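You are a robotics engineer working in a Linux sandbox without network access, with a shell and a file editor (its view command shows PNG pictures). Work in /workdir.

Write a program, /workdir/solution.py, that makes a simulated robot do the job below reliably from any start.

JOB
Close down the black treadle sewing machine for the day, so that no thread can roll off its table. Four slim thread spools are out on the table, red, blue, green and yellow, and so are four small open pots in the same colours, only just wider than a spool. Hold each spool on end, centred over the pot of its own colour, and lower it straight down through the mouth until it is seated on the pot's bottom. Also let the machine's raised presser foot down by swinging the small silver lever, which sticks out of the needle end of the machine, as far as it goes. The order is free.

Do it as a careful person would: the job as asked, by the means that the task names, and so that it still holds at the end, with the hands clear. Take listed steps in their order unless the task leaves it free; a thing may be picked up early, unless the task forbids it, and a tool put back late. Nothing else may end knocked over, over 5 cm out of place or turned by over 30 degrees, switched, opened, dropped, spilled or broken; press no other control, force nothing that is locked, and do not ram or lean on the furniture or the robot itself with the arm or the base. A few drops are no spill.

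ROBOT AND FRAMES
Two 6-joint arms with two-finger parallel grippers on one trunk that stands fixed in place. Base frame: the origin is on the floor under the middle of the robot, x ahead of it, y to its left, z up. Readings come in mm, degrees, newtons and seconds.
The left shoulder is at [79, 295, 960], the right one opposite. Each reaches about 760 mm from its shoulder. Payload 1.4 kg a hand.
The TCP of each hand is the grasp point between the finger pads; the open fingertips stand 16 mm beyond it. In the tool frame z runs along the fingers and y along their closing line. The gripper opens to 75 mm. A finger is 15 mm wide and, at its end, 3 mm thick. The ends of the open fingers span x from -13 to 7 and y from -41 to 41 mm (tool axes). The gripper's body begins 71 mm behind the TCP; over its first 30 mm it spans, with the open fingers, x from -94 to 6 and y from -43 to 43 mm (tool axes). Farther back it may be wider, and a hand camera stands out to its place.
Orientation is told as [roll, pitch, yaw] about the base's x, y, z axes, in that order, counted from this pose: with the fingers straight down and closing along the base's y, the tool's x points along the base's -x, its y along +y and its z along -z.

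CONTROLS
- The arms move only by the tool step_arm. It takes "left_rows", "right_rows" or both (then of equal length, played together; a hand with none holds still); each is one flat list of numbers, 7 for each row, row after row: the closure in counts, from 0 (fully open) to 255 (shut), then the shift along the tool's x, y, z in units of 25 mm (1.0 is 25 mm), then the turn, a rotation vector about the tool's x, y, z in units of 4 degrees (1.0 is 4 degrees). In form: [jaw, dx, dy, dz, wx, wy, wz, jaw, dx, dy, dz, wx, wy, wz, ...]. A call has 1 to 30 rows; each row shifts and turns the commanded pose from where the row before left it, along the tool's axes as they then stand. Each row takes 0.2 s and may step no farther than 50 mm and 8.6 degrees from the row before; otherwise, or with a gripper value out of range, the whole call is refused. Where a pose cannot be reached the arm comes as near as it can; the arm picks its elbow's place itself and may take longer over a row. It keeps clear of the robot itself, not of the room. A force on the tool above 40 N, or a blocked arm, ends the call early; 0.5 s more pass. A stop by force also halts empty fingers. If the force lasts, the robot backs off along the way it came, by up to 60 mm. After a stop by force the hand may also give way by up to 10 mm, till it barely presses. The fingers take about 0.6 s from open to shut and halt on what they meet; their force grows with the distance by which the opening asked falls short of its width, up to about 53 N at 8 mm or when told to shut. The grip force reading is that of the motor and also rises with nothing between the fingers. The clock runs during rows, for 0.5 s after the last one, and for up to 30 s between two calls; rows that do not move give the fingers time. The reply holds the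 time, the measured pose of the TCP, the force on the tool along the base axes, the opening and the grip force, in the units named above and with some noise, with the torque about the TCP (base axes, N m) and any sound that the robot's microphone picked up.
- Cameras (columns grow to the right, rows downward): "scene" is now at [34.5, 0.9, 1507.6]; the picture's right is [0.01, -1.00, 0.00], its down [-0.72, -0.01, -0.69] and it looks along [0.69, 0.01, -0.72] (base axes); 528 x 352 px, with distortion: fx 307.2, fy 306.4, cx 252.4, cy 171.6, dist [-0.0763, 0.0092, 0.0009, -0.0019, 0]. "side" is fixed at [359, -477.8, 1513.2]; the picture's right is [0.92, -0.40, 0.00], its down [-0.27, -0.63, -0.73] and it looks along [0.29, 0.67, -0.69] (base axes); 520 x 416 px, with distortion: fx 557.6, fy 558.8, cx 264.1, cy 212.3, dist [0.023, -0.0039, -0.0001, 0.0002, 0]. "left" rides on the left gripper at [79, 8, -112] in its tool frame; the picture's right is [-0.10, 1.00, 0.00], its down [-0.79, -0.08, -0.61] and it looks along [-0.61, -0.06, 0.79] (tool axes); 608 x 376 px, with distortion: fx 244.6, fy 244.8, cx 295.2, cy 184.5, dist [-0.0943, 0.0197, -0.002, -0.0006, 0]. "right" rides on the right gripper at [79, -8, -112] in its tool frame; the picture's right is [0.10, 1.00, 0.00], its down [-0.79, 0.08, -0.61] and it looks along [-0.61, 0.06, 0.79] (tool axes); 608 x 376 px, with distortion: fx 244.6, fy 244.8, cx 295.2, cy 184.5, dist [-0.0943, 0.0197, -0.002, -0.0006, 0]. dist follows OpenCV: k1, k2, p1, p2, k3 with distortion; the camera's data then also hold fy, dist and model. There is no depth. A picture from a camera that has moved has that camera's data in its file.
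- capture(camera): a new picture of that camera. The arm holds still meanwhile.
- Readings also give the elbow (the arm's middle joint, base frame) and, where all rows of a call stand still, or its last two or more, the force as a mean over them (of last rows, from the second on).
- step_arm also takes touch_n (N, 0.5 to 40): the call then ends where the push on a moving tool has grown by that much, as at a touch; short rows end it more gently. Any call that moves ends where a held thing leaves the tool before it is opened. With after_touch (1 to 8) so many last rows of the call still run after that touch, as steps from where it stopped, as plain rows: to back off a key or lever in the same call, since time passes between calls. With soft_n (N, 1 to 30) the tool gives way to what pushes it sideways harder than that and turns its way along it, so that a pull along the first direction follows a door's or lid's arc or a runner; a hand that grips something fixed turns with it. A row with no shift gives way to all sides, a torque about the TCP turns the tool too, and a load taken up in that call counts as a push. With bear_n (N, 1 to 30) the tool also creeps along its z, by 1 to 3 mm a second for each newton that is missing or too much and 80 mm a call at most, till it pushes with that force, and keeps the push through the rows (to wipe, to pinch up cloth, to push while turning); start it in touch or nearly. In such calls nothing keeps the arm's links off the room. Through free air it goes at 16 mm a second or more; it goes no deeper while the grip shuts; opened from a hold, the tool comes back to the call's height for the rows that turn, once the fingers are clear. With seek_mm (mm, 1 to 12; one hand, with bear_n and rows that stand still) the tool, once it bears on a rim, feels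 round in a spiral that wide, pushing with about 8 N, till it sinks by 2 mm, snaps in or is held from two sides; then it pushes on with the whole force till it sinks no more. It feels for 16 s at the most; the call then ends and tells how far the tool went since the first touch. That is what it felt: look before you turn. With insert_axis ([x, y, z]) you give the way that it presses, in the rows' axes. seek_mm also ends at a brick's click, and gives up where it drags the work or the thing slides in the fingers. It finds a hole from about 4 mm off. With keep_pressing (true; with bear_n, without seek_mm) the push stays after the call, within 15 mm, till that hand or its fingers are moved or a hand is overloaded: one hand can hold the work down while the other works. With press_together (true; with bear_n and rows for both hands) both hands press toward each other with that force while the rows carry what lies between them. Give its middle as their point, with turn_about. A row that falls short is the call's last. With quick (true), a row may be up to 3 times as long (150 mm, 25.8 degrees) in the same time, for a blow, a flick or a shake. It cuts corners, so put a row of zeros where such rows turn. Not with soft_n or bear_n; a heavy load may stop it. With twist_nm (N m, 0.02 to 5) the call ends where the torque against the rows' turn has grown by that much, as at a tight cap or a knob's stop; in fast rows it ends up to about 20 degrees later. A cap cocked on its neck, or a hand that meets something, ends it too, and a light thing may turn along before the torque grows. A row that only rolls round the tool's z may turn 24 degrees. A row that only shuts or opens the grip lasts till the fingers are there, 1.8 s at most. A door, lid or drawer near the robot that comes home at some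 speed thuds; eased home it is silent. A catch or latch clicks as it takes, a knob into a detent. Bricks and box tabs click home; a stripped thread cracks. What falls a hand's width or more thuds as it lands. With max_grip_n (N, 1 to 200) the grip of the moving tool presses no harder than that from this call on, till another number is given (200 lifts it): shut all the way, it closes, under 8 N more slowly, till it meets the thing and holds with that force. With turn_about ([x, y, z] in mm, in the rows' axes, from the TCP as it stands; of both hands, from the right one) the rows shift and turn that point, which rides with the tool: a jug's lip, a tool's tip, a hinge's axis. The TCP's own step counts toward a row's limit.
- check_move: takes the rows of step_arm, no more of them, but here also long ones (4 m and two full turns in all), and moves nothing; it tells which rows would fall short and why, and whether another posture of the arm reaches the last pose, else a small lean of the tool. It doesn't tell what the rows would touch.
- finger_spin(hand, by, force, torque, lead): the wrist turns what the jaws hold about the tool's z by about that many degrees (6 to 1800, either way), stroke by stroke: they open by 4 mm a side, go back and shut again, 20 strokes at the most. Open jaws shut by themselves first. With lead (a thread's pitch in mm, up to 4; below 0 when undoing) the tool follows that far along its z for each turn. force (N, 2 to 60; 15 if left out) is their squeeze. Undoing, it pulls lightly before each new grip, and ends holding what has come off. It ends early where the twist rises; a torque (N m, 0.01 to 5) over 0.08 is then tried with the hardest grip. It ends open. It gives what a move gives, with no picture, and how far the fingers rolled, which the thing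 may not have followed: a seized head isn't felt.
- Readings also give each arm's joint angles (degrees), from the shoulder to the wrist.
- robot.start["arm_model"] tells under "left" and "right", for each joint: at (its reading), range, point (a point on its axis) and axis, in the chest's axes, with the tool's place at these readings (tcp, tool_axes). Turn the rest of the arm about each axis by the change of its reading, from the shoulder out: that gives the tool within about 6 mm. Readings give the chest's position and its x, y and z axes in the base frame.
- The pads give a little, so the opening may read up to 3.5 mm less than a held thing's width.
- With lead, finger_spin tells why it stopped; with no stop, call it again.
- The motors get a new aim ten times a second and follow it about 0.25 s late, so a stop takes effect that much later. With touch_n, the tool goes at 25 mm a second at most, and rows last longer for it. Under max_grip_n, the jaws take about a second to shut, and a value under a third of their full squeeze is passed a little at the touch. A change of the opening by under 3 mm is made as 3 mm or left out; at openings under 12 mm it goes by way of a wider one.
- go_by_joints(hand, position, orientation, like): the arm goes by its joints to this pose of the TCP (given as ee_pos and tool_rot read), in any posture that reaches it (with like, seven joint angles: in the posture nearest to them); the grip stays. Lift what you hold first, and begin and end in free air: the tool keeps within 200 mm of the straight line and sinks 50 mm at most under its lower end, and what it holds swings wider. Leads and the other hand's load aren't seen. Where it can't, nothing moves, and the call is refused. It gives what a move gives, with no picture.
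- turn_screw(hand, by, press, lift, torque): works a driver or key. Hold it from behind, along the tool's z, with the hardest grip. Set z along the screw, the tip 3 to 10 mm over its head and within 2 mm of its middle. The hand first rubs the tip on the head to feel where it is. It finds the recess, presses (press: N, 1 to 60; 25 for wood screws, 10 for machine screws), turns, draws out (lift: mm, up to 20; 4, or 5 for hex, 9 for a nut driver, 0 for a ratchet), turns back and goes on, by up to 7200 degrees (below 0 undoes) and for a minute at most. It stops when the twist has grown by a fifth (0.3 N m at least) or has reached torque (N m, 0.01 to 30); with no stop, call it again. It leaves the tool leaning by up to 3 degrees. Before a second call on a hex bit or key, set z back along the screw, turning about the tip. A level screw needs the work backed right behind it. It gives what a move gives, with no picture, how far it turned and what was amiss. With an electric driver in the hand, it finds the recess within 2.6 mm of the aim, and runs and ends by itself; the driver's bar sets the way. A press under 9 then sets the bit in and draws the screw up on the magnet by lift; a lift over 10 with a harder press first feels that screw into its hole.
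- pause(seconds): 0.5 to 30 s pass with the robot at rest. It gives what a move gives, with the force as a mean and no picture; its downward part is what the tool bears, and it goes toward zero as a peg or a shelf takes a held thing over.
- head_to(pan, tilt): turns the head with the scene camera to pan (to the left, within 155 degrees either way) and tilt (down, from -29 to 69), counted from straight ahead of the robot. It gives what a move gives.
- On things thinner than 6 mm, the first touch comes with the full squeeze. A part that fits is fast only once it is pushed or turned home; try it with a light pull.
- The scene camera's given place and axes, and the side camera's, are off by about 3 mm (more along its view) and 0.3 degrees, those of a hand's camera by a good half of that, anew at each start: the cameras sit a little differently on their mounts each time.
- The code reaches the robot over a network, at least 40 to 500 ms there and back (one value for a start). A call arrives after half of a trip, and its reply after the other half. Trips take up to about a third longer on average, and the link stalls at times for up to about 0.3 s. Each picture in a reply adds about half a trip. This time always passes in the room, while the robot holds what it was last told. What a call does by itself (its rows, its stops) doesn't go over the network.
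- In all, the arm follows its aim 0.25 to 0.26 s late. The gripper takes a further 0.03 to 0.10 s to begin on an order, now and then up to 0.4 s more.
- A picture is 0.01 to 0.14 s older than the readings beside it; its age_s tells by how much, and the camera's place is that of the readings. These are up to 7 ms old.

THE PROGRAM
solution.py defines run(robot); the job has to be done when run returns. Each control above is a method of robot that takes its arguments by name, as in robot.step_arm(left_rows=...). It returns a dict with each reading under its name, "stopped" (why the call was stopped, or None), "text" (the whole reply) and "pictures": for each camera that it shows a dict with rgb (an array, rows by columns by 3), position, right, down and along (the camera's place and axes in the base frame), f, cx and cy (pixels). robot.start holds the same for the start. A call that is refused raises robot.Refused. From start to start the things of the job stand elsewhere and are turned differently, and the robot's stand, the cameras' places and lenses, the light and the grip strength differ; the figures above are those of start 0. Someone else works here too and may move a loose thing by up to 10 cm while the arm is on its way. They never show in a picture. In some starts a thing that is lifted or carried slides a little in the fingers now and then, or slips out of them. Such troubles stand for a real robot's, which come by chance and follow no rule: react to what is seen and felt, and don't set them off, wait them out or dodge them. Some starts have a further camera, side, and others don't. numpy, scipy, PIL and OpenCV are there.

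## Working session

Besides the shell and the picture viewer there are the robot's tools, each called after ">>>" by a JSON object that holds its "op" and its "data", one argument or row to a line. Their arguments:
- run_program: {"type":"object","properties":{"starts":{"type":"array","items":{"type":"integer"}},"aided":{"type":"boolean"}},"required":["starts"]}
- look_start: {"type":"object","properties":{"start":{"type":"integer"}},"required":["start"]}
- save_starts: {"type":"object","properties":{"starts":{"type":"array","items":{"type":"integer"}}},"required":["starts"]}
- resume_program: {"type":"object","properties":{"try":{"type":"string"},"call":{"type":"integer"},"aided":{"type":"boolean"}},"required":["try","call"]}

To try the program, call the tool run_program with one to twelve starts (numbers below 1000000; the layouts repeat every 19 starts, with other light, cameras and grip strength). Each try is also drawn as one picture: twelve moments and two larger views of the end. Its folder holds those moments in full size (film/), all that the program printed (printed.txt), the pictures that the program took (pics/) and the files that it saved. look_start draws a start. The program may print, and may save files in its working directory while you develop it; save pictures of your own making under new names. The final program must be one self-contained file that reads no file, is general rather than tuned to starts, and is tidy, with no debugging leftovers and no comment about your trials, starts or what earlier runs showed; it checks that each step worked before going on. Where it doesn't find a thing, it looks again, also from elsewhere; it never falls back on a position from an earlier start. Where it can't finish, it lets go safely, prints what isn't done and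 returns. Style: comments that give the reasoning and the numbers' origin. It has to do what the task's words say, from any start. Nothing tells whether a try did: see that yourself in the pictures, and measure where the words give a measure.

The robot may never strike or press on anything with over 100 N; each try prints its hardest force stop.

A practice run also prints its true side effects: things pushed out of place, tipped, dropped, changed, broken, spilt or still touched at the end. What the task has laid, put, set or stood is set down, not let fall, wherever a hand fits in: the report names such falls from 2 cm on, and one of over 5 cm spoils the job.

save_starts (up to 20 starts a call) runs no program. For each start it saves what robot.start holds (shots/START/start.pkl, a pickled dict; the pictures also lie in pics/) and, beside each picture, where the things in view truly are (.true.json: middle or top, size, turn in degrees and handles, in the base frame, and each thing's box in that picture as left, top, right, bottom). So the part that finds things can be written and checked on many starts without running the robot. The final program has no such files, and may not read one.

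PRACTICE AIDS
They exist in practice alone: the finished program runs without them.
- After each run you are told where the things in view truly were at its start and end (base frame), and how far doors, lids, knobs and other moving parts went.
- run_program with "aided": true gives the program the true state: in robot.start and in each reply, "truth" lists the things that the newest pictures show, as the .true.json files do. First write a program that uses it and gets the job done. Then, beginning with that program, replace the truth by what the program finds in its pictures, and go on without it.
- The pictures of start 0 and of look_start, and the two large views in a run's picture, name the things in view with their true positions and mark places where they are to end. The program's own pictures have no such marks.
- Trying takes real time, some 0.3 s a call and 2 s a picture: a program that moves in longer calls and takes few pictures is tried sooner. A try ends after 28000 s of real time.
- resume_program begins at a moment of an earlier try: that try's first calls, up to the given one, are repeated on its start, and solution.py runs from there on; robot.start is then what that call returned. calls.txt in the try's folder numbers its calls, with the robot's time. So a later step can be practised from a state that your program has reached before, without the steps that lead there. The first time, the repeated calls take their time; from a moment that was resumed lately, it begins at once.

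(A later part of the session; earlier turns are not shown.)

```bash
cd /workdir && cat src/g_job.py src/z_dev.py
```

```text
# ---------------------------------------------------------------------------- the job
GRIP_N = 22  # holds a spool from swinging and does it no harm
PARKED = {"left": frame([250, 480, 1050], hand_axes(20, 30)),  # out of the head's view
          "right": frame([300, -330, 1000], hand_axes(0, 45))}
HEAD_VIEWS = ((0, 50), (-18, 46), (18, 54), (0, 62))
SHOULDER = np.eye(6)[1]


class Job:
    def __init__(self, robot):
        self.robot = robot
        left, right = Arm(robot, "left"), Arm(robot, "right")
        left.partner, right.partner = right, left
        self.arms = {"left": left, "right": right}
        self.world = World(robot, self.arms)
        self.eyes = []  # the cameras that watch the present step

    # ---- moving
    def load(self, arm):
        return next((s for s in self.world.spools.values() if s.holder == arm.side), None)

    def follow(self, arm, path, **options):
        self.check(arm, arm.follow(path, **options))

    def check(self, arm, stopped):
        self.world.follow_arms()
        spool = self.load(arm)
        if spool and arm.opening < 15:
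            spool.anchor = spool.holder = None
            raise Trouble(f"the {spool.name} has slipped out of the fingers")
        if stopped:
            raise Trouble(f"the {arm.side} arm was stopped: {stopped}")

    def travel(self, arm, goal):
        arm.go(arm.fk(arm.command))
        self.follow(arm, route(self.world, arm, goal))

    def slide(self, arm, goal, pace=8, **options):
        path = straight_line(self.world, arm, goal, pace)
        if arm.slack(path[-1]) < -4:
            raise Trouble(f"the {arm.side} arm is at the end of its reach")
        self.follow(arm, path, **options)

    def rise(self, arm, height):
        self.slide(arm, shifted(self.world.tool(arm), height * UP))

    def settle(self, arm, goal, tolerance, watch):
        """Move the TCP to a goal, which every look revises."""
        for _ in range(6):
            self.slide(arm, goal())
            watch()
            miss = (goal() - self.world.tool(arm))[:3, 3]
            if np.hypot(*miss[:2]) < tolerance and abs(miss[2]) < tolerance:
                return
        raise Trouble(f"the {arm.side} hand stays {np.linalg.norm(miss):.1f} mm off its aim")

    def park(self, arm):
        if np.linalg.norm((self.world.tool(arm) - PARKED[arm.side])[:3, 3]) > 40:
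            self.travel(arm, PARKED[arm.side])

    # ---- looking
    def watch(self, things, names=None):
        """Look with the cameras; each of the things has to be seen by one of them."""
        seen = set().union(*(self.world.look(name)[0] for name in names or self.eyes))
        if not seen >= set(things):
            seen |= self.world.look("scene")[0]
        for thing in things:
            if thing not in seen:
                raise Trouble(f"the {thing.name} is not seen where it was")

    def survey(self):
        """Find the machine and the loose things with the head, turning it if need be."""
        world = self.world
        for pan, tilt in HEAD_VIEWS:
            self.arms["left"].hear(self.robot.head_to(pan=pan, tilt=tilt))
            if world.machine.anchor is None:
                world.capture("scene")
                pose = find_machine(world)
                if pose is None:
                    continue
                world.place(world.machine, pose, [9, 9, 0, 0, 0, 2.5])
            for thing in world.look("scene")[1] - {world.machine}:
                if not thing.seated:
                    thing.anchor = None
            if world.jar is None:
                world.jar = find_jar(world)
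            find_things(world)
            world.look("scene")
            if len(world.things) == 8 and world.jar is not None:
                return

    def post(self, arm, spots, busy):
        """Set the other hand where its camera watches this arm's work from the side."""
        world, other = self.world, arm.partner
        pose = lookout(world, other, spots, busy)
        self.eyes = [arm.side, "scene" if pose is None else other.side]
        if pose is None:
            return self.park(other)
        if hand_gap(apply(pose, hull(other)), apply(world.tool(arm), hull(arm))) < 60:
            self.park(arm)
        self.travel(other, pose)
        world.look(other.side)

    # ---- the spools
    def take(self, arm, spool, yaw, pitch):
        world, planned = self.world, self.world.foot(spool)

        def over(height, back=0):
            pose = holding(world.foot(spool), yaw, pitch)
            return shifted(pose, height * UP - back * unit(pose[:3, 2] * [1, 1, 0]))

        def watch(names=None):
            self.watch([spool], names)
            if np.linalg.norm(world.foot(spool) - planned) > 20:
                raise Trouble(f"the {spool.name} has been moved")
            if gap(world, apply(over(0), hull(arm, OPEN)), [spool]) < 1:
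                raise Trouble(f"there is no room round the {spool.name}")

        arm.grip(OPEN)
        self.travel(arm, over(100, 70))
        watch([arm.side])
        self.travel(arm, over(55, 10))
        watch()
        self.settle(arm, lambda: over(GRIP_DEPTH + 10), 4.5, lambda: watch([arm.side]))
        self.settle(arm, lambda: over(0), 2.5, watch)
        arm.grip(0, GRIP_N)
        # The pads give up to 3.5 mm, and the spool is 23 to 25 mm across.
        if not 17 < arm.opening < 28:
            raise Trouble(f"the fingers shut to {arm.opening:.0f} mm on the {spool.name}")
        world.attach(spool, arm.side)
        world.loosen(spool, [0.7, 2.5, 0.7, 2, 1, 0])  # the closing pads centre it
        self.rise(arm, POT_H + 24)
        self.watch([spool])

    def upright(self, arm, spool, foot):
        """Pose of the TCP at which the held spool stands upright on this point."""
        held = self.world.pose(spool)
        return frame(foot, turn_onto(held[:3, 2], UP)) @ shifted(self.world.tool(arm), -held[:3, 3])

    def enter(self, arm, spool, pot, watch):
        """Bring the held spool's lower end through the pot's mouth. Every joint that moves adds
        to the scatter, so the last millimetres are left to the shoulder alone: the spool is
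        lined up where that joint's arc leads through the middle of the mouth."""
        world = self.world

        def swing():  # the foot's way for one degree of the shoulder
            move = world.tool_at(arm, arm.q + SHOULDER) @ inverse(world.tool(arm))
            return apply(move, world.foot(spool)) - world.foot(spool)

        def on_arc(height):
            return world.foot(pot) + POT_H * UP + (height + 1) * swing() / swing()[2]

        def height():
            return world.foot(spool)[2] - world.foot(pot)[2] - POT_H

        def lined_up(tolerance):
            return (np.linalg.norm((world.foot(spool) - on_arc(height()))[:2]) < tolerance
                    and 1.5 < height() < 11 and world.pose(spool)[2, 2] > np.cos(np.radians(2.5)))

        def dip(to):
            goal = arm.q + SHOULDER * (to - height()) / swing()[2]
            self.follow(arm, joint_line(arm, arm.q, goal, 4), free=to > 0)

        for _ in range(12):
            for _ in range(4):
                if lined_up(0.8):
                    break
                goal = arm.spare(world.joints_for(arm, self.upright(arm, spool, on_arc(7))),
                                 apply(inverse(world.tool(arm)), world.foot(spool)))
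                self.follow(arm, joint_line(arm, arm.q, goal, 5))
            watch()
            if lined_up(1.2):
                dip(-7)  # on the rim this presses with about 2 N
                world.loosen(pot, 0.4 * World.STANDING)
                watch()
                if height() < -3.5:
                    return
                dip(7)
                world.loosen(pot, 1.5 * World.STANDING)
                watch()
        raise Trouble(f"the {spool.name} does not go into its pot")

    def put(self, arm, spool, pot, pitch):
        world, planned = self.world, self.world.foot(pot)

        def over(height):
            return self.upright(arm, spool, world.foot(pot) + height * UP)

        def watch(names=None):
            self.watch([spool, pot], names)
            if np.linalg.norm(world.foot(pot) - planned) > 20:
                raise Trouble(f"the {pot.name} has been moved")

        filled = {c for c in COLOURS if world.spools[c].seated}
        cost, yaw = cheapest(world, stances(world, arm, pot, [pitch]), spool.colour,
                             filled).get(pitch, (np.inf, None))
        if cost > 100:
            raise Trouble(f"the {arm.side} hand has no reach or room at the {pot.name}")
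        above = over(POT_H + 24)
        spin = frame(world.foot(pot), turn([0, 0, yaw - bearing([0, 0], above[:3, 2])]))
        self.travel(arm, spin @ shifted(above, -world.foot(pot)))
        watch()
        self.slide(arm, over(POT_H + 9), pace=5)
        self.enter(arm, spool, pot, watch)
        # Aiming 4 mm below the floor seats the spool for sure, with under 2 N.
        for height in (POT_FLOOR + 13, POT_FLOOR - 4, POT_FLOOR - 7):
            self.slide(arm, over(height), pace=4, free=False)
            world.loosen(pot, 0.5 * World.STANDING)
            watch()
            if (world.foot(spool) - world.foot(pot))[2] < POT_FLOOR + 1.5:
                break
        else:
            raise Trouble(f"the {spool.name} does not go down to the pot's bottom")
        arm.grip(OPEN)
        world.place(spool, shifted(world.pose(pot), POT_FLOOR * UP), [1.5, 1.5, 3, 2, 2, 0])
        spool.seated = True
        self.rise(arm, GRIP_DEPTH + 25)
        watch()

    def store_next(self, colours):
        world = self.world
        colour, arm, pitch, take_yaw, put_yaw = plan(world, colours)
        spool, pot = world.spools[colour], world.pots[colour]
        spots = [world.foot(spool), world.foot(pot)]
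        self.post(arm, spots, [holding(spots[0], take_yaw, pitch), holding(spots[1], put_yaw, pitch)])
        self.take(arm, spool, take_yaw, pitch)
        for attempt in range(3):
            try:
                return self.put(arm, spool, pot, pitch)
            except Trouble:
                if not spool.holder or attempt == 2:
                    raise
                self.rise(arm, TABLE + POT_H + 24 - world.foot(spool)[2])

    def recover(self):
        world = self.world
        for arm in self.arms.values():
            if self.load(arm):
                raise Trouble("holding")
            arm.grip(max(OPEN, arm.opening))
            if world.tool(arm)[2, 3] < 870:
                self.rise(arm, 880 - world.tool(arm)[2, 3])
        for arm in self.arms.values():
            self.park(arm)
        self.survey()

    # ---- the lever
    def swing_lever(self, arm, stance):
        """Swing the held paddle up in strokes, pulling harder wherever it stalls, till it has
        come to the place of its stop and a harder pull takes it no farther."""
        world = self.world

        def reached():
            return min(np.arange(-15, LEVER_SWING + 15, 0.5), key=lambda a: np.linalg.norm(
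                (pinching(world, stance, a)[0] - world.tool(arm))[:3, 3]))

        def ease_to(command):
            self.check(arm, arm.send(list(arm.command + eased(3)[:, None] * (command - arm.command))))

        pull, stalls, self.lever = 5, 0, reached()
        while pull < 36 and not (stalls >= 2 and self.lever < 6):
            aim = self.lever - np.clip(self.lever + 2, 0, 16)
            along = unit((paddle(world, aim - 1) - paddle(world, aim))[:3, 3])
            ease_to(arm.straining(world.joints_for(arm, pinching(world, stance, aim)[0]), pull * along))
            if arm.opening < 7:
                raise Trouble("the lever has slipped out of the fingers")
            gain, self.lever = self.lever - reached(), reached()
            note('   pull', pull, 'angle', self.lever, 'off', (world.tool(arm) - pinching(world, stance, self.lever)[0])[:3, 3], 'lag', arm.command - arm.q, [t['now'] for t in self.robot.truth if 'lever' in t['name']])
            stalls = stalls + 1 if gain < 3 else 0
            pull += 3.5 * (gain < 9)
        ease_to(arm.q + arm.lead.mean(axis=0))
        if self.lever >= 6:
            raise Trouble(f"the lever sticks {self.lever:.0f} degrees before its stop")

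    def lower_foot(self):
        world = self.world
        arm, stance = lever_stance(world)

        def before(distance):
            pose = pinching(world, stance, LEVER_SWING)[0]
            return shifted(pose, -distance * pose[:3, 2])

        self.park(arm.partner)
        self.eyes = [arm.side]
        arm.grip(LEVER_OPEN)
        self.travel(arm, before(70))
        self.watch([world.machine])
        self.settle(arm, lambda: before(22), 3.5, lambda: self.watch([]))
        self.settle(arm, lambda: before(0), 2.5, lambda: self.watch([]))
        arm.grip(0, 35)
        if not 9 < arm.opening < 22:  # the paddle is 15 to 17 mm across, by the slant
            raise Trouble(f"the fingers shut to {arm.opening:.0f} mm on the lever")
        self.swing_lever(arm, stance)
        arm.grip(LEVER_OPEN - 4)
        self.slide(arm, drawn_back(world.tool(arm)), free=False)
        self.watch([], [arm.side, "scene"])

    def run(self):
        for side, arm in self.arms.items():
            arm.go(PARKED[side])
        self.survey()
        for _ in range(7):
            colours = [c for c in COLOURS if not self.world.spools[c].seated
                       and self.world.spools[c].anchor is not None
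                       and self.world.pots[c].anchor is not None]
            if not colours:
                break
            try:
                self.store_next(colours)
            except Trouble as trouble:
                print(trouble)
                self.recover()
        self.lower_foot()
        for arm in self.arms.values():
            self.park(arm)


def run(robot):
    Job(robot).run()


# ======== dev only
import pickle, traceback, time as _time
np.set_printoptions(precision=1, suppress=True, linewidth=250)
_LOG = []; _WALL = {}; _T0 = _time.time()
_TR = None
def note(*a):
    global _TR
    if _TR is None: _TR = open(globals().get('TRACE', 'trace.txt'), 'w')
    print(*a, file=_TR, flush=True)
def _strip(r):
    r = dict(r)
    if r.get('pictures'): r['pictures'] = {k: {**v, 'rgb': cv2.imencode('.png', np.asarray(v['rgb'], np.uint8))[1]} for k, v in r['pictures'].items()}
    return r
class Spy:
    def __init__(self, robot):
        self.robot, self.start, self.Refused, self.n, self.truth = robot, robot.start, robot.Refused, 0, []
        _LOG.append(('start', {}, _strip(robot.start)))
    def __getattr__(self, name):
        def call(**kw):
            self.n += 1; w0 = _time.time()
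            try: r = getattr(self.robot, name)(**kw)
            except self.Refused as e:
                _LOG.append((name, kw, str(e))); note(self.n, name, 'REFUSED', e); raise
            _LOG.append((name, kw, _strip(r))); _WALL.setdefault(name, []).append(_time.time() - w0)
            if r.get('truth'): self.truth = r['truth']
            if name != 'capture':
                side = kw.get('hand') or ('left' if 'left_rows' in kw else 'right')
                extra = {k: v for k, v in kw.items() if 'rows' not in k and k not in ('hand', 'position', 'orientation', 'like')}
                snd = [l for l in r.get('text', '').split('\n') if 'sound' in l.lower() or 'heard' in l.lower()]
                note(self.n, name[:4], side[0].upper(), len(kw.get(side + '_rows', [])) // 7, extra or '', 't%.0f' % r['time'], r[side + '_ee_pos'], 'F', r.get(side + '_mean force') or r[side + '_wrist_force'], 'w', r[side + '_grip_width'], r[side + '_finger_force'], r['stopped'] or '', *snd)
            return r
        return call
def short(t): return 'M' if t.kind == 'machine' else t.colour[0] + t.kind[0]
def overlay(w):
    p = w.picture; S = 2
    im = cv2.resize(np.asarray(p.data['rgb'], np.uint8), None, fx=S, fy=S, interpolation=cv2.INTER_CUBIC)
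    views = w.clear_views(w.x)
    for t in w.things + [w.machine] * (w.machine.anchor is not None):
        for colour, pts, nr, px in w.contours(t, w.seen_from(t), views[t]):
            off = p.edges(colour, px, nr, 2)[0]
            for q, o in zip(px, off): cv2.circle(im, tuple(((q + .5) * S - .5).round().astype(int).tolist()), 1, (255, 255, 255) if abs(o) < 1.5 else (255, 0, 255), -1)
    for arm in w.arms.values():
        if arm.side != w.name:
            for q in p.project(apply(inverse(w.camera(w.name)) @ w.tool(arm), hull(arm))): cv2.circle(im, tuple(((q + .5) * S - .5).round().astype(int).tolist()), 1, (0, 255, 255), -1)
    return im
_look = World.look
def _dlook(self, name):
    t0 = _time.process_time(); before = self.camera(name) if name != 'scene' else None
    seen, missing = _look(self, name)
    o = [self.robot.n, 'LOOK', name, ' '.join('%s%s%d/%d' % (short(t), '' if t in seen else '!' if t in missing else '?', *c) for t, c in self.counts.items())]
    if self.moved: o += ['MOVED', [short(t) for t in self.moved]]
    if before is not None: o += ['dcam', untwist(inverse(before) @ self.camera(name)).round(1)]
    for c in COLOURS:
        s, p = self.spools[c], self.pots[c]
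        if s.holder and p.anchor is not None:
            f = lambda x: self.pose(s, x)[:3, 3] - self.pose(p, x)[:3, 3]
            d, J = jacobian(f, self.x, self.columns(s.holder, [s, p]))
            o += ['| rel', d, 'sd', np.sqrt(np.diag(J @ self.P @ J.T)), 'tilt', np.degrees(self.pose(s)[:2, 2]), 'inhand', apply(inverse(self.tool(self.arms[s.holder])) @ self.pose(s), SPOOL_H * UP)]
    note(*o, '%.1fs' % (_time.process_time() - t0))
    if globals().get('OVER'): OVER(self)
    return seen, missing
World.look = _dlook
def _wrap(name):
    f = getattr(Job, name)
    def g(self, *a, **k):
        note('==', name, *[getattr(x, 'name', None) or getattr(x, 'side', None) or (round(x, 1) if isinstance(x, float) else x) for x in a if not isinstance(x, np.ndarray) and not callable(x)])
        try: return f(self, *a, **k)
        except Trouble as e: note('TROUBLE in', name, e); raise
        finally:
            if name in ('survey', 'put'): note('   est', *['%s%s' % (short(t), self.world.foot(t)) for t in self.world.things], 'M', self.world.machine.anchor is not None and self.world.foot(self.world.machine), 'jar', self.world.jar)
    setattr(Job, name, g)
for _n in ('survey', 'take', 'put', 'enter', 'recover', 'lower_foot', 'set_down', 'stand_up'):
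    if hasattr(Job, _n): _wrap(_n)
def run(robot):
    try: (globals().get('EXPERIMENT') or Job.run)(Job(Spy(robot)))
    except Exception as e: note(traceback.format_exc()); print('EXC', repr(e))
    finally:
        note('WALL', round(_time.time() - _T0), 'cpu', round(_time.process_time()), {k: (len(v), round(sum(v))) for k, v in _WALL.items()})
        if not globals().get('REPLAY'): pickle.dump(_LOG, open('log.pkl', 'wb'))
_follow = Arm.follow
def _dfollow(self, path, **k):
    q0, c0 = self.q.copy(), self.command.copy()
    r = _follow(self, path, **k)
    if globals().get('JOINTS'):
        f = lambda v: ' '.join('%6.2f' % x for x in v)
        note('      want', f(path[-1] - q0), '| got', f(self.q - q0), '| cmd-q', f(self.command - self.q), '| miss', (self.fk(self.q) - self.fk(path[-1]))[:3, 3])
    return r
Arm.follow = _dfollow
```

```bash
cd /workdir && cat x.py; cat tv.sh tv2.sh; cat t20.py; ls runs
```

```text
def EXPERIMENT(job):
    self=job; world=job.world
    for side, arm in job.arms.items(): arm.go(PARKED[side])
    job.survey()
    rng=np.random.default_rng(int(world.foot(world.machine)[0]*10))
    far=np.linalg.norm((world.foot(world.pots['yellow'])-job.arms['right'].base)[:2])>660
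    for colour in ['yellow']*int(far)+[['green','blue','red'],['blue','red','green'],['red','green','blue']][rng.integers(3)]:
        try: _, arm, pitch, take_yaw, put_yaw = plan(world,[colour]); break
        except Trouble: pass
    spool,pot=world.spools[colour],world.pots[colour]
    spots=[world.foot(spool),world.foot(pot)]
    job.post(arm,spots,[holding(spots[0],take_yaw,pitch),holding(spots[1],put_yaw,pitch)])
    job.take(arm,spool,take_yaw,pitch)
    above=job.upright(arm,spool,world.foot(pot)+(POT_H+24)*UP)
    spin=frame(world.foot(pot),turn([0,0,put_yaw-bearing([0,0],above[:3,2])]))
    job.travel(arm,spin@shifted(above,-world.foot(pot)))
    watch=lambda names=None: job.watch([],names)
    watch()
    def swing():
        move=world.tool_at(arm,arm.q+SHOULDER)@inverse(world.tool(arm))
        return apply(move,world.foot(spool))-world.foot(spool)
    B=arm.heading(); out,side,_=B
    height=lambda: world.foot(spool)[2]-world.foot(pot)[2]-POT_H
    tip=lambda: apply(inverse(world.tool(arm)),world.foot(spool))
    def state(): return B@(world.foot(spool)-world.foot(pot)-POT_H*UP), np.degrees(B[:2]@world.pose(spool)[:3,2])
    def true():
        T=job.robot.truth; f=lambda n,th: min((t for t in T if t['name']==n),key=lambda t:np.linalg.norm((t['centre']-world.foot(th))[:2]),default=None)
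        s,p=f('thread spool',spool),f('bead pot',pot)
        if not s or not p: return '-'
        return '%s %s/%s'%(B@(np.array(s['centre'])-28*world.pose(spool)[:3,2]-p['centre']-19*UP),s.get('tilt'),p.get('tilt'))
    for k in range(14):
        lean=[7,10][k%2]
        off=rng.uniform(-1.5,1.5,2)*[0.5,1]+[2.8,0]
        def on_arc(h): return world.foot(pot)+POT_H*UP+off@B[:2]+(h+1)*swing()/swing()[2]
        def goal(foot): return frame(foot,turn(-side*(lean+1)))@shifted(job.upright(arm,spool,foot),-foot)
        miss=lambda: np.linalg.norm((world.foot(spool)-on_arc(height()))[:2])
        job.slide(arm,goal(on_arc(7)),pace=6)
        for _ in range(3):
            watch()
            if miss()<1.2 and 3<height()<11: break
            for _ in range(2):
                q=arm.spare(world.joints_for(arm,goal(on_arc(7))),tip())
                job.follow(arm,joint_line(arm,arm.q,q,5))
                if miss()<1.0 and 3<height()<11: break
        cross=B[:2]@(world.foot(spool)-on_arc(height()))+off; p0=world.foot(pot); l0=state()[1]
        job.follow(arm,joint_line(arm,arm.q,arm.q+SHOULDER*(-5-height())/swing()[2],4),free=False)
        world.loosen(pot,0.7*World.STANDING); watch()
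        msg='TRIAL %s q3 %d cross %s -> %s T %s'%(l0,arm.q[2],cross,state()[0],true())
        for _ in range(2):
            if height()>-4.5:
                job.follow(arm,joint_line(arm,arm.q,arm.nudged(tip(),-state()[0][0]-5,-6),3),free=False)
                world.loosen(pot,1.0*World.STANDING); watch()
                msg+=' | %s T %s'%(state()[0],true())
                if height()>-2: break
        note(msg,'IN' if height()<-4.5 else 'blocked','pot',B[:2]@(world.foot(pot)-p0))
        job.slide(arm,shifted(world.tool(arm),(8-height())*UP),pace=6)
        world.loosen(pot,1.0*World.STANDING)
    print(colour,'pitch',pitch)
#!/bin/bash
# compact trace: tv.sh RUN from to
if [ "$1" = r ]; then f=replay.txt; else f=$(ls -d runs/$1*)/trace.txt; fi
sed -E 's/ [0-9.]+s$//; s/dcam \[[^]]*\]//; s/ +/ /g; s/\[ /[/g; s/ \]/]/g' $f | sed -n "${2:-1},${3:-999}p" | cut -c1-230
#!/bin/bash
# very compact trace: tv2.sh RUN from_call to_call
f=$(ls -d runs/$1*)/trace.txt; [ "$1" = r ] && f=replay.txt
awk -v a=$2 -v b=$3 '{ if ($1 ~ /^[0-9]+$/) n=$1; if (n>=a && n<=b) print }' $f | sed -E 's/ [0-9.]+s$//; s/dcam \[[^]]*\]//; s/ +/ /g; s/\[ /[/g; s/ \]/]/g; s/ F \[[^]]*\] w [0-9.]+ [0-9.]+//; s/ sd \[[^]]*\]//; s/ M[?!]?[0-9]+\/[0-9]+//' | sed -E "$4" | cut -c1-200
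import re,glob,sys,numpy as np
for d in sorted(glob.glob(f'runs/{sys.argv[1]}*')):
    print('==',d[5:])
    for l in open(d+'/trace.txt'):
        if 'TROUBLE' in l or ('MOVED' in l and 'inhand' in l): print('  ',re.sub(r' +',' ',l[:9]+l[l.find('MOVED'):][:20] if 'MOVED' in l else l).strip())
        if not l.startswith('TRIAL'): continue
        v=[[float(x) for x in m.split()] for m in re.findall(r'\[([^]]*)\]',l)]; tl=re.findall(r'(\d+)/(\d+)',l)
        print('  lean %3.0f/%s x %4.1f %4.1f h'%(-v[0][0],tl[0][0] if tl else '-',*v[1]),*['%.1f,%.1f,%.1f'%tuple(x) for x in re.findall(r'xxx',l)],*['(%s)'%','.join('%.1f'%float(y) for y in m.split()) for m in re.findall(r'(?:->|\|) \[([^]]*)\]',l)],'IN' if ' IN ' in l else '--','pot %.0f'%v[-1][0],'tilt '+tl[-1][1] if tl and tl[-1][1]!='0' else '')
002_start0
003_start0
004_start0
004_start4
005_start0
006_start0
007_start0
008_start0
009_start0
010_start0
011_start0
011_start10
012_start0
012_start12
013_start0
013_start10
013_start4
014_start1
014_start10
014_start12
014_start15
014_start4
014_start7
015_start19
015_start21
015_start23
015_start25
015_start29
015_start31
015_start34
015_start36
```

View /workdir/start0/pics/000_scene.png

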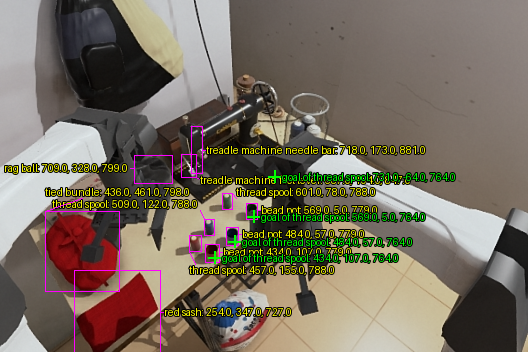

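```bash
cd /workdir && python3 t20.py 015 | head -120; cat replay.py; ls runs/013_start4 runs/013_start4/film | head -50
```

```text
== 015_start19
   40 LOOK rMOVED ['yp'] dcam [
  lean   8/6 x  2.3  0.9 h (2.7,1.1,-0.8) (-1.4,0.9,-6.5) IN pot -4 
   47 LOOK rMOVED ['yp'] dcam [
   54 LOOK rMOVED ['yp'] dcam [
   60 LOOK rMOVED ['yp'] dcam [
  lean  10/8 x  3.9 -1.2 h (4.1,-1.2,-1.5) (-0.7,-0.7,-2.4) (0.9,-0.3,-2.4) -- pot -4 
   70 LOOK rMOVED ['yp'] dcam [
   73 LOOK rMOVED ['yp'] dcam [
  lean   7/5 x  2.0 -0.5 h (2.2,-0.4,-2.1) (0.2,-0.1,-2.3) (-0.2,-0.2,-3.6) -- pot -7 
  lean  11/9 x  3.1  1.2 h (2.5,0.8,-1.7) (-0.4,-0.4,-4.6) IN pot -3 
  lean   8/6 x  2.3 -0.5 h (1.8,-0.7,-3.1) (-0.4,-0.6,-3.3) (-1.1,-0.5,-6.5) IN pot -5 
  lean  11/9 x  3.5 -1.1 h (3.8,-1.1,-1.2) (-1.4,-0.5,-1.3) -- pot -1 
   126 LOOK MOVED ['yp'] dcam [
  lean   8/6 x  2.9  0.3 h (2.6,-0.2,-2.8) (-0.6,-0.1,-3.6) (-1.7,-0.2,-6.8) IN pot -4 
   142 LOOK MOVED ['yp'] dcam [-
  lean  10/9 x  1.7 -0.5 h (1.8,-0.7,-2.0) (-0.3,-0.2,-3.2) (-1.4,-0.3,-4.9) IN pot -4 
  lean   8/7 x  3.8  0.6 h (4.0,0.5,-2.2) (-2.0,-0.1,-7.2) IN pot -2 
  lean  10/9 x  3.0 -0.6 h (3.8,-1.0,-1.6) (-1.2,-0.3,-2.5) (-1.1,0.3,-9.6) IN pot -6 
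  lean   7/6 x  3.0 -1.3 h (2.8,-1.3,-1.7) (-1.0,-1.1,-1.2) -- pot -0 
  lean  10/10 x  2.9 -0.7 h (3.4,-0.8,-1.8) (-1.6,-0.2,-4.7) IN pot -2 
  lean   8/8 x  2.4  0.3 h (2.8,0.3,-2.1) (-0.4,-0.1,-6.4) IN pot -3 
  lean  10/10 x  2.0  1.0 h (2.4,0.8,-0.2) (-1.1,-0.1,-4.2) (-0.1,-0.2,-11.1) IN pot -7 
== 015_start21
  lean   7/7 x  2.8  0.6 h (3.4,0.9,-0.6) (1.3,1.1,-0.5) -- pot -0 
  lean  11/10 x  1.7 -0.8 h (1.1,-0.1,-2.4) (1.4,-0.0,-3.0) (1.8,0.0,-3.3) -- pot 3 tilt 6
  lean   8/8 x  2.4  1.0 h (2.9,1.2,-1.2) (-0.9,1.6,-6.0) IN pot -3 
  lean  10/10 x  2.3  1.3 h (1.8,1.0,-1.6) (-0.5,1.8,-7.2) IN pot -4 
  lean   8/7 x  3.0  0.0 h (4.2,-0.2,-1.0) (-1.3,0.2,-4.9) IN pot -3 
  lean  11/10 x  1.7 -0.3 h (1.9,-0.6,-2.1) (1.7,-0.6,-2.6) (3.4,-2.2,-2.8) -- pot 2 tilt 6
  lean   8/7 x  1.3 -1.3 h (1.0,-1.0,-2.3) (0.9,-0.9,-2.3) (0.9,-1.0,-2.3) -- pot 2 tilt 3
  lean  10/9 x  1.3  0.4 h (1.9,0.5,-0.8) (0.9,0.4,-0.9) -- pot -0 
  lean   8/8 x  2.4 -0.4 h (3.6,-0.8,-1.2) (0.5,-0.8,-2.1) (-0.9,-0.6,-8.7) IN pot -4 
  lean  10/9 x  1.3  0.2 h (1.0,0.2,-1.3) (-0.9,0.4,-6.9) IN pot -4 
  lean   9/7 x  3.1 -0.1 h (3.4,-0.5,-1.3) (-1.1,-0.0,-5.0) IN pot -3 
  lean  10/10 x  2.6  0.6 h (2.7,0.2,-1.1) (-0.6,0.1,-1.2) -- pot -0 
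  lean   8/7 x  3.1  1.2 h (3.3,1.1,-0.9) (1.3,0.9,-1.1) -- pot -0 
  lean  10/11 x  2.5  1.6 h (2.5,1.2,-0.8) (-0.7,0.3,-1.7) -- pot -0 
== 015_start23
  lean   8/7 x  3.7 -0.2 h (4.1,-0.7,-0.7) (-0.2,-0.6,-5.9) IN pot -3 
  lean  11/9 x  4.0 -0.1 h (5.0,0.6,-0.4) (1.0,0.3,-0.6) -- pot 0 
  lean   8/7 x  2.9 -0.5 h (4.0,-1.3,-0.5) (-1.1,-1.1,-6.2) IN pot -2 
  lean  11/10 x  2.6 -1.3 h (3.8,-1.5,-0.9) (-0.7,-1.1,-3.9) (-1.3,-1.2,-9.5) IN pot -5 tilt 2
  lean   8/7 x  2.9  0.3 h (3.9,0.6,-0.2) (-1.2,-0.8,-3.9) (-1.5,-0.8,-12.3) IN pot -8 
  lean  11/10 x  2.7  1.0 h (3.9,1.6,0.4) (1.2,2.2,1.2) -- pot 2 
  lean   8/8 x  3.4 -0.2 h (4.5,0.8,0.4) (0.8,1.1,0.3) -- pot 1 
  lean  10/10 x  3.3 -1.7 h (4.3,-2.3,-0.1) (-0.6,-0.6,-3.2) (-1.0,-0.8,-7.9) IN pot -5 tilt 1
  lean   8/7 x  3.0  1.6 h (4.2,2.0,0.5) (0.5,1.1,0.3) -- pot -1 
  lean  11/10 x  3.0  1.6 h (4.1,1.4,0.0) (0.2,0.8,-0.4) -- pot -2 
  lean   8/7 x  1.9  0.4 h (2.3,-0.3,-1.1) (-1.7,-0.9,-7.1) IN pot -4 
  lean  12/11 x  2.9  0.8 h (4.1,1.3,0.5) (0.8,1.1,0.2) -- pot -1 
  lean   8/7 x  2.5  2.2 h (3.5,2.3,-0.1) (1.4,1.8,-0.0) -- pot -0 tilt 1
   214 LOOK MOVED ['gs'] dcam [-
  lean  11/10 x  2.4 -1.0 h (3.5,-1.2,0.2) (-3.8,-1.2,-6.0) IN pot -2 tilt 7
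== 015_start25
   46 LOOK rMOVED ['yp'] dcam [-
  lean   9/7 x  2.9 -0.5 h (3.3,-0.9,-0.3) (-0.5,0.2,-3.0) (1.4,0.2,-8.3) IN pot -9 
   59 LOOK rMOVED ['yp'] dcam [
  lean  11/8 x  3.0 -1.4 h (4.1,-1.3,0.3) (0.2,-0.1,-4.1) (1.9,-0.2,-10.5) IN pot -9 
  lean   7/5 x  2.0 -0.9 h (2.3,-1.5,0.5) (1.0,-1.1,0.6) -- pot -1 
   79 LOOK rMOVED ['yp'] dcam [-
  lean  11/8 x  2.1  0.0 h (2.8,0.5,-0.4) (1.0,-0.0,-6.4) IN pot -5 
   96 LOOK rMOVED ['yp'] dcam [-
  lean   9/6 x  2.3  1.2 h (2.6,0.4,-0.2) (1.1,-0.1,-5.4) IN pot -7 
   106 LOOK MOVED ['gs'] dcam [
   109 LOOK MOVED ['gp', 'yp'] d
  lean  10/8 x  2.4 -0.3 h (2.5,-0.8,0.4) (1.2,0.1,-7.2) IN pot -7 
   113 LOOK MOVED ['gp'] dcam [-
  lean   8/6 x  2.8  1.8 h (3.2,1.8,0.6) (-0.3,2.2,1.7) -- pot -0 
   132 LOOK MOVED ['gp', 'yp'] d
  lean  11/9 x  2.3 -0.0 h (2.8,0.3,-0.4) (0.9,0.0,-4.9) IN pot -5 
   142 LOOK MOVED ['yp'] dcam [
   145 LOOK MOVED ['yp'] dcam [-
  lean   8/6 x  1.8 -0.9 h (3.1,-1.2,0.0) (0.5,-0.3,-3.9) (0.3,-0.3,-9.1) IN pot -12 
   158 LOOK MOVED ['yp'] dcam [
  lean  11/8 x  2.3  0.2 h (2.2,-0.1,-1.8) (0.7,0.0,-5.7) IN pot -4 
   171 LOOK MOVED ['yp'] dcam [-
  lean   8/6 x  2.2  0.2 h (3.4,-0.5,0.1) (0.4,0.1,-4.8) IN pot -5 
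   181 LOOK MOVED ['yp'] dcam [
  lean  11/9 x  2.3  1.8 h (4.1,1.7,-0.3) (0.9,0.9,0.6) -- pot -3 
  lean   8/7 x  2.5  1.4 h (3.9,3.5,1.0) (-1.4,3.8,1.6) -- pot 1 
   211 LOOK MOVED ['yp'] dcam [
  lean  11/9 x  1.9 -0.1 h (3.4,-0.3,-0.5) (1.1,-0.0,-5.1) IN pot -5 
== 015_start29
  lean   8/6 x  2.5  0.2 h (2.7,0.2,-0.5) (-1.3,0.6,-5.0) IN pot -5 
   56 LOOK lMOVED ['rs'] dcam [-
  lean  11/9 x  3.4  0.4 h (3.9,0.1,-0.6) (-0.6,0.6,-6.9) IN pot -5 
  lean   8/6 x  2.4 -0.6 h (3.2,-0.8,-1.2) (0.7,-0.4,-1.8) -- pot -1 
  lean  11/8 x  2.0 -0.1 h (0.1,0.0,-5.8) IN pot -0 
  lean   8/6 x  0.0  1.1 h (0.5,0.6,-1.1) (0.8,1.2,-1.5) -- pot 2 tilt 3
  lean  11/9 x  2.4 -1.0 h (2.8,-0.9,-0.8) (0.9,-1.1,-0.7) -- pot -0 
   120 LOOK MOVED ['rp'] dcam [
  lean   8/6 x  3.1  0.2 h (3.4,0.4,-0.1) (-0.7,0.7,-4.1) (0.1,0.5,-10.3) IN pot -10 
  lean  11/9 x  2.9 -0.1 h (3.1,-0.3,-0.8) (-0.9,0.8,-4.6) IN pot -3 
  lean   8/6 x  2.2 -0.6 h (1.5,-1.0,-1.5) (2.0,-1.9,-1.5) -- pot 1 tilt 4
  lean  11/9 x  2.1 -1.0 h (1.9,-1.1,-1.6) (-0.8,0.6,-5.5) IN pot -4 
  lean   8/6 x  4.0 -0.0 h (3.4,0.3,-1.1) (-1.7,0.1,-5.5) IN pot -4 tilt 2
   189 LOOK MOVED ['rs'] dcam [-
  lean   8/7 x  0.9  1.0 h (1.6,1.0,-1.9) (1.2,0.9,-1.8) -- pot 3 tilt 1
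  lean   8/7 x  3.1 -0.1 h (2.5,0.0,-1.1) (-1.8,0.0,-4.5) IN pot -3 tilt 2
  lean  11/9 x  2.5 -0.9 h (2.7,-1.1,-0.5) (-1.9,-0.4,-2.9) (-2.8,-0.4,-9.3) IN pot -4 tilt 8
== 015_start31
  lean   8/7 x  2.6 -1.3 h (4.2,-2.1,-0.3) (2.4,-1.8,-0.8) -- pot -1 
  lean  10/9 x  2.8 -0.4 h (2.8,-0.1,-1.5) (0.3,-0.6,-7.7) IN pot -4 
  lean   8/7 x  3.0 -0.3 h (3.6,-0.1,-1.2) (0.0,-0.8,-6.9) IN pot -5 
  lean  11/9 x  2.3 -0.4 h (1.4,-0.6,-6.4) IN pot -1 
  lean   8/6 x  2.7  1.6 h (3.7,2.2,-0.2) (2.5,1.5,-0.4) -- pot -1 
  lean  11/8 x  1.7 -1.1 h (1.5,-0.3,-6.3) IN pot -2 
  lean   8/6 x  3.5  1.6 h (4.7,1.0,-0.5) (3.0,1.3,-0.6) -- pot 0 
  lean  11/8 x  2.2 -1.7 h (3.9,-2.2,0.3) (1.8,-1.5,0.3) -- pot -0 
  lean   8/5 x  2.0  0.2 h (2.5,0.5,-1.2) (1.8,-0.2,-4.9) IN pot -6 
  lean  11/6 x  2.9  1.9 h (4.0,1.9,0.1) (2.6,1.3,-0.3) -- pot -1 
  lean   8/4 x  3.8 -1.7 h (5.0,-1.6,-0.3) (1.2,-1.0,-0.4) -- pot -2 tilt 1
  lean  11/6 x  2.3 -1.8 h (3.3,-2.0,0.3) (1.8,-1.7,0.2) -- pot -1 
  lean   8/3 x  2.9 -1.4 h (3.3,-1.6,-0.2) (0.8,-0.7,-4.1) (0.4,-0.9,-10.2) IN pot -9 
   197 LOOK MOVED ['yp'] dcam [-
  lean  10/7 x  3.1 -0.8 h (3.6,-0.5,-0.8) (0.8,-0.5,-1.6) -- pot 0 
== 015_start34
   40 LOOK rMOVED ['gp'] dcam [-
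  lean   8/7 x  2.4  0.6 h (2.5,1.0,-0.5) (0.6,0.1,-6.4) IN pot -6 
"""replay.py RUN [n1,n2..] : feed the logged replies to the present code; overlays of these call numbers to v/o_N.png"""
import sys,glob,pickle,cv2,numpy as np
from PIL import Image
def unstrip(r):
    r=dict(r)
    if r.get('pictures'): r['pictures']={k:{**v,'rgb':cv2.imdecode(v['rgb'],1)} for k,v in r['pictures'].items()}
    return r
class Fake:
    class Refused(Exception): pass
    def __init__(self,run): self.log=pickle.load(open(sorted(glob.glob(f'runs/{run}*/log.pkl'))[0],'rb')); self.start=unstrip(self.log[0][2]); self.k=0
    def __getattr__(self,name):
        def call(**kw):
            self.k+=1
            if self.k>=len(self.log): raise SystemExit
            n,k,r=self.log[self.k]
            if n!=name or k.get('camera')!=kw.get('camera'): print('diverged at',self.k,n,name); raise SystemExit
            if isinstance(r,str): raise self.Refused(r)
            return unstrip(r)
        return call
def load(extra=''):
    G={'TRACE':'replay.txt','REPLAY':True}
    text=''.join(open(f).read() for f in sorted(glob.glob('src/[a-z]_*.py')))+extra; open('ALL.py','w').write(text)
    exec(compile(text,'ALL.py','exec'),G); return G
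if __name__=='__main__':
    G=load(open(sys.argv[3]).read() if len(sys.argv)>3 else ''); want=[int(x) for x in sys.argv[2].split(',')] if len(sys.argv)>2 else []
    def over(w):
        if w.robot.n in want: Image.fromarray(G['overlay'](w)).save(f'v/o_{w.robot.n}.png')
        if want and w.robot.n>=max(want): raise SystemExit
    G['OVER']=over
    G['run'](Fake(sys.argv[1]))
runs/013_start4:
calls.txt
film
film.png
log.pkl
pics
printed.txt
solution.py
trace.txt

runs/013_start4/film:
00_0s.png
01_36s.png
02_67s.png
03_107s.png
04_154s.png
05_217s.png
06_274s.png
07_381s.png
08_527s.png
09_685s.png
10_759s.png
11_879s.png
```

```bash
cd /workdir && grep -l seek_mm runs/*/calls.txt runs/*/solution.py; grep -h seek runs/*/trace.txt | head; grep -n seek *.py | head; tail -30 runs/013_start4/trace.txt | cut -c1-220; cat runs/013_start4/printed.txt | tail -20
```

```text
499 step L 6  t874 [690.4, 76.1, 899.1] F [-0.4, 0.4, -2.8] w 10.4 29.0  heard: click
   pull 5.0 angle -4.0 off [-0.2  5.  -1.2] lag [ 0.  -2.1 -1.2 -6.8  1.4  1.4] [1.0]
500 step L 6  t876 [690.9, 76.9, 900.2] F [3.9, 0.2, -2.3] w 10.1 26.9 
   pull 5.0 angle -5.0 off [ 0.   5.6 -1.2] lag [-0.  -2.1 -1.5 -6.4  1.5  1.6] [-0.0]
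501 step L 6  t879 [689.1, 78.1, 896.8] F [-4.6, 1.3, -0.1] w 9.4 24.3 stopped in row 6 (left hand): the arm was blocked (hand on something outside); the commanded pose is now the measured one
TROUBLE in lower_foot the left arm was stopped: stopped in row 6 (left hand): the arm was blocked (hand on something outside); the commanded pose is now the measured one
Traceback (most recent call last):
  File "solution.py", line 1560, in run
    try: (globals().get('EXPERIMENT') or Job.run)(Job(Spy(robot)))
         ~~~~~~~~~~~~~~~~~~~~~~~~~~~~~~~~~~~~~~~~^^^^^^^^^^^^^^^^^
  File "solution.py", line 1477, in run
    self.lower_foot()
    ~~~~~~~~~~~~~~~^^
  File "solution.py", line 1552, in g
    try: return f(self, *a, **k)
                ~^^^^^^^^^^^^^^^
  File "solution.py", line 1457, in lower_foot
    self.swing_lever(arm, stance)
    ~~~~~~~~~~~~~~~~^^^^^^^^^^^^^
  File "solution.py", line 1428, in swing_lever
    ease_to(arm.straining(world.joints_for(arm, pinching(world, stance, aim)[0]), pull * along))
    ~~~~~~~^^^^^^^^^^^^^^^^^^^^^^^^^^^^^^^^^^^^^^^^^^^^^^^^^^^^^^^^^^^^^^^^^^^^^^^^^^^^^^^^^^^^^
  File "solution.py", line 1422, in ease_to
    self.check(arm, arm.send(list(arm.command + eased(3)[:, None] * (command - arm.command))))
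    ~~~~~~~~~~^^^^^^^^^^^^^^^^^^^^^^^^^^^^^^^^^^^^^^^^^^^^^^^^^^^^^^^^^^^^^^^^^^^^^^^^^^^^^^^^
  File "solution.py", line 1196, in check
    raise Trouble(f"the {arm.side} arm was stopped: {stopped}")
<run_path>.Trouble: the left arm was stopped: stopped in row 6 (left hand): the arm was blocked (hand on something outside); the commanded pose is now the measured one

WALL 2646 cpu 61 {'go_by_joints': (25, 86), 'head_to': (1, 2), 'capture': (230, 531), 'step_arm': (245, 1971)}
EXC Trouble('the left arm was stopped: stopped in row 6 (left hand): the arm was blocked (hand on something outside); the commanded pose is now the measured one')
```

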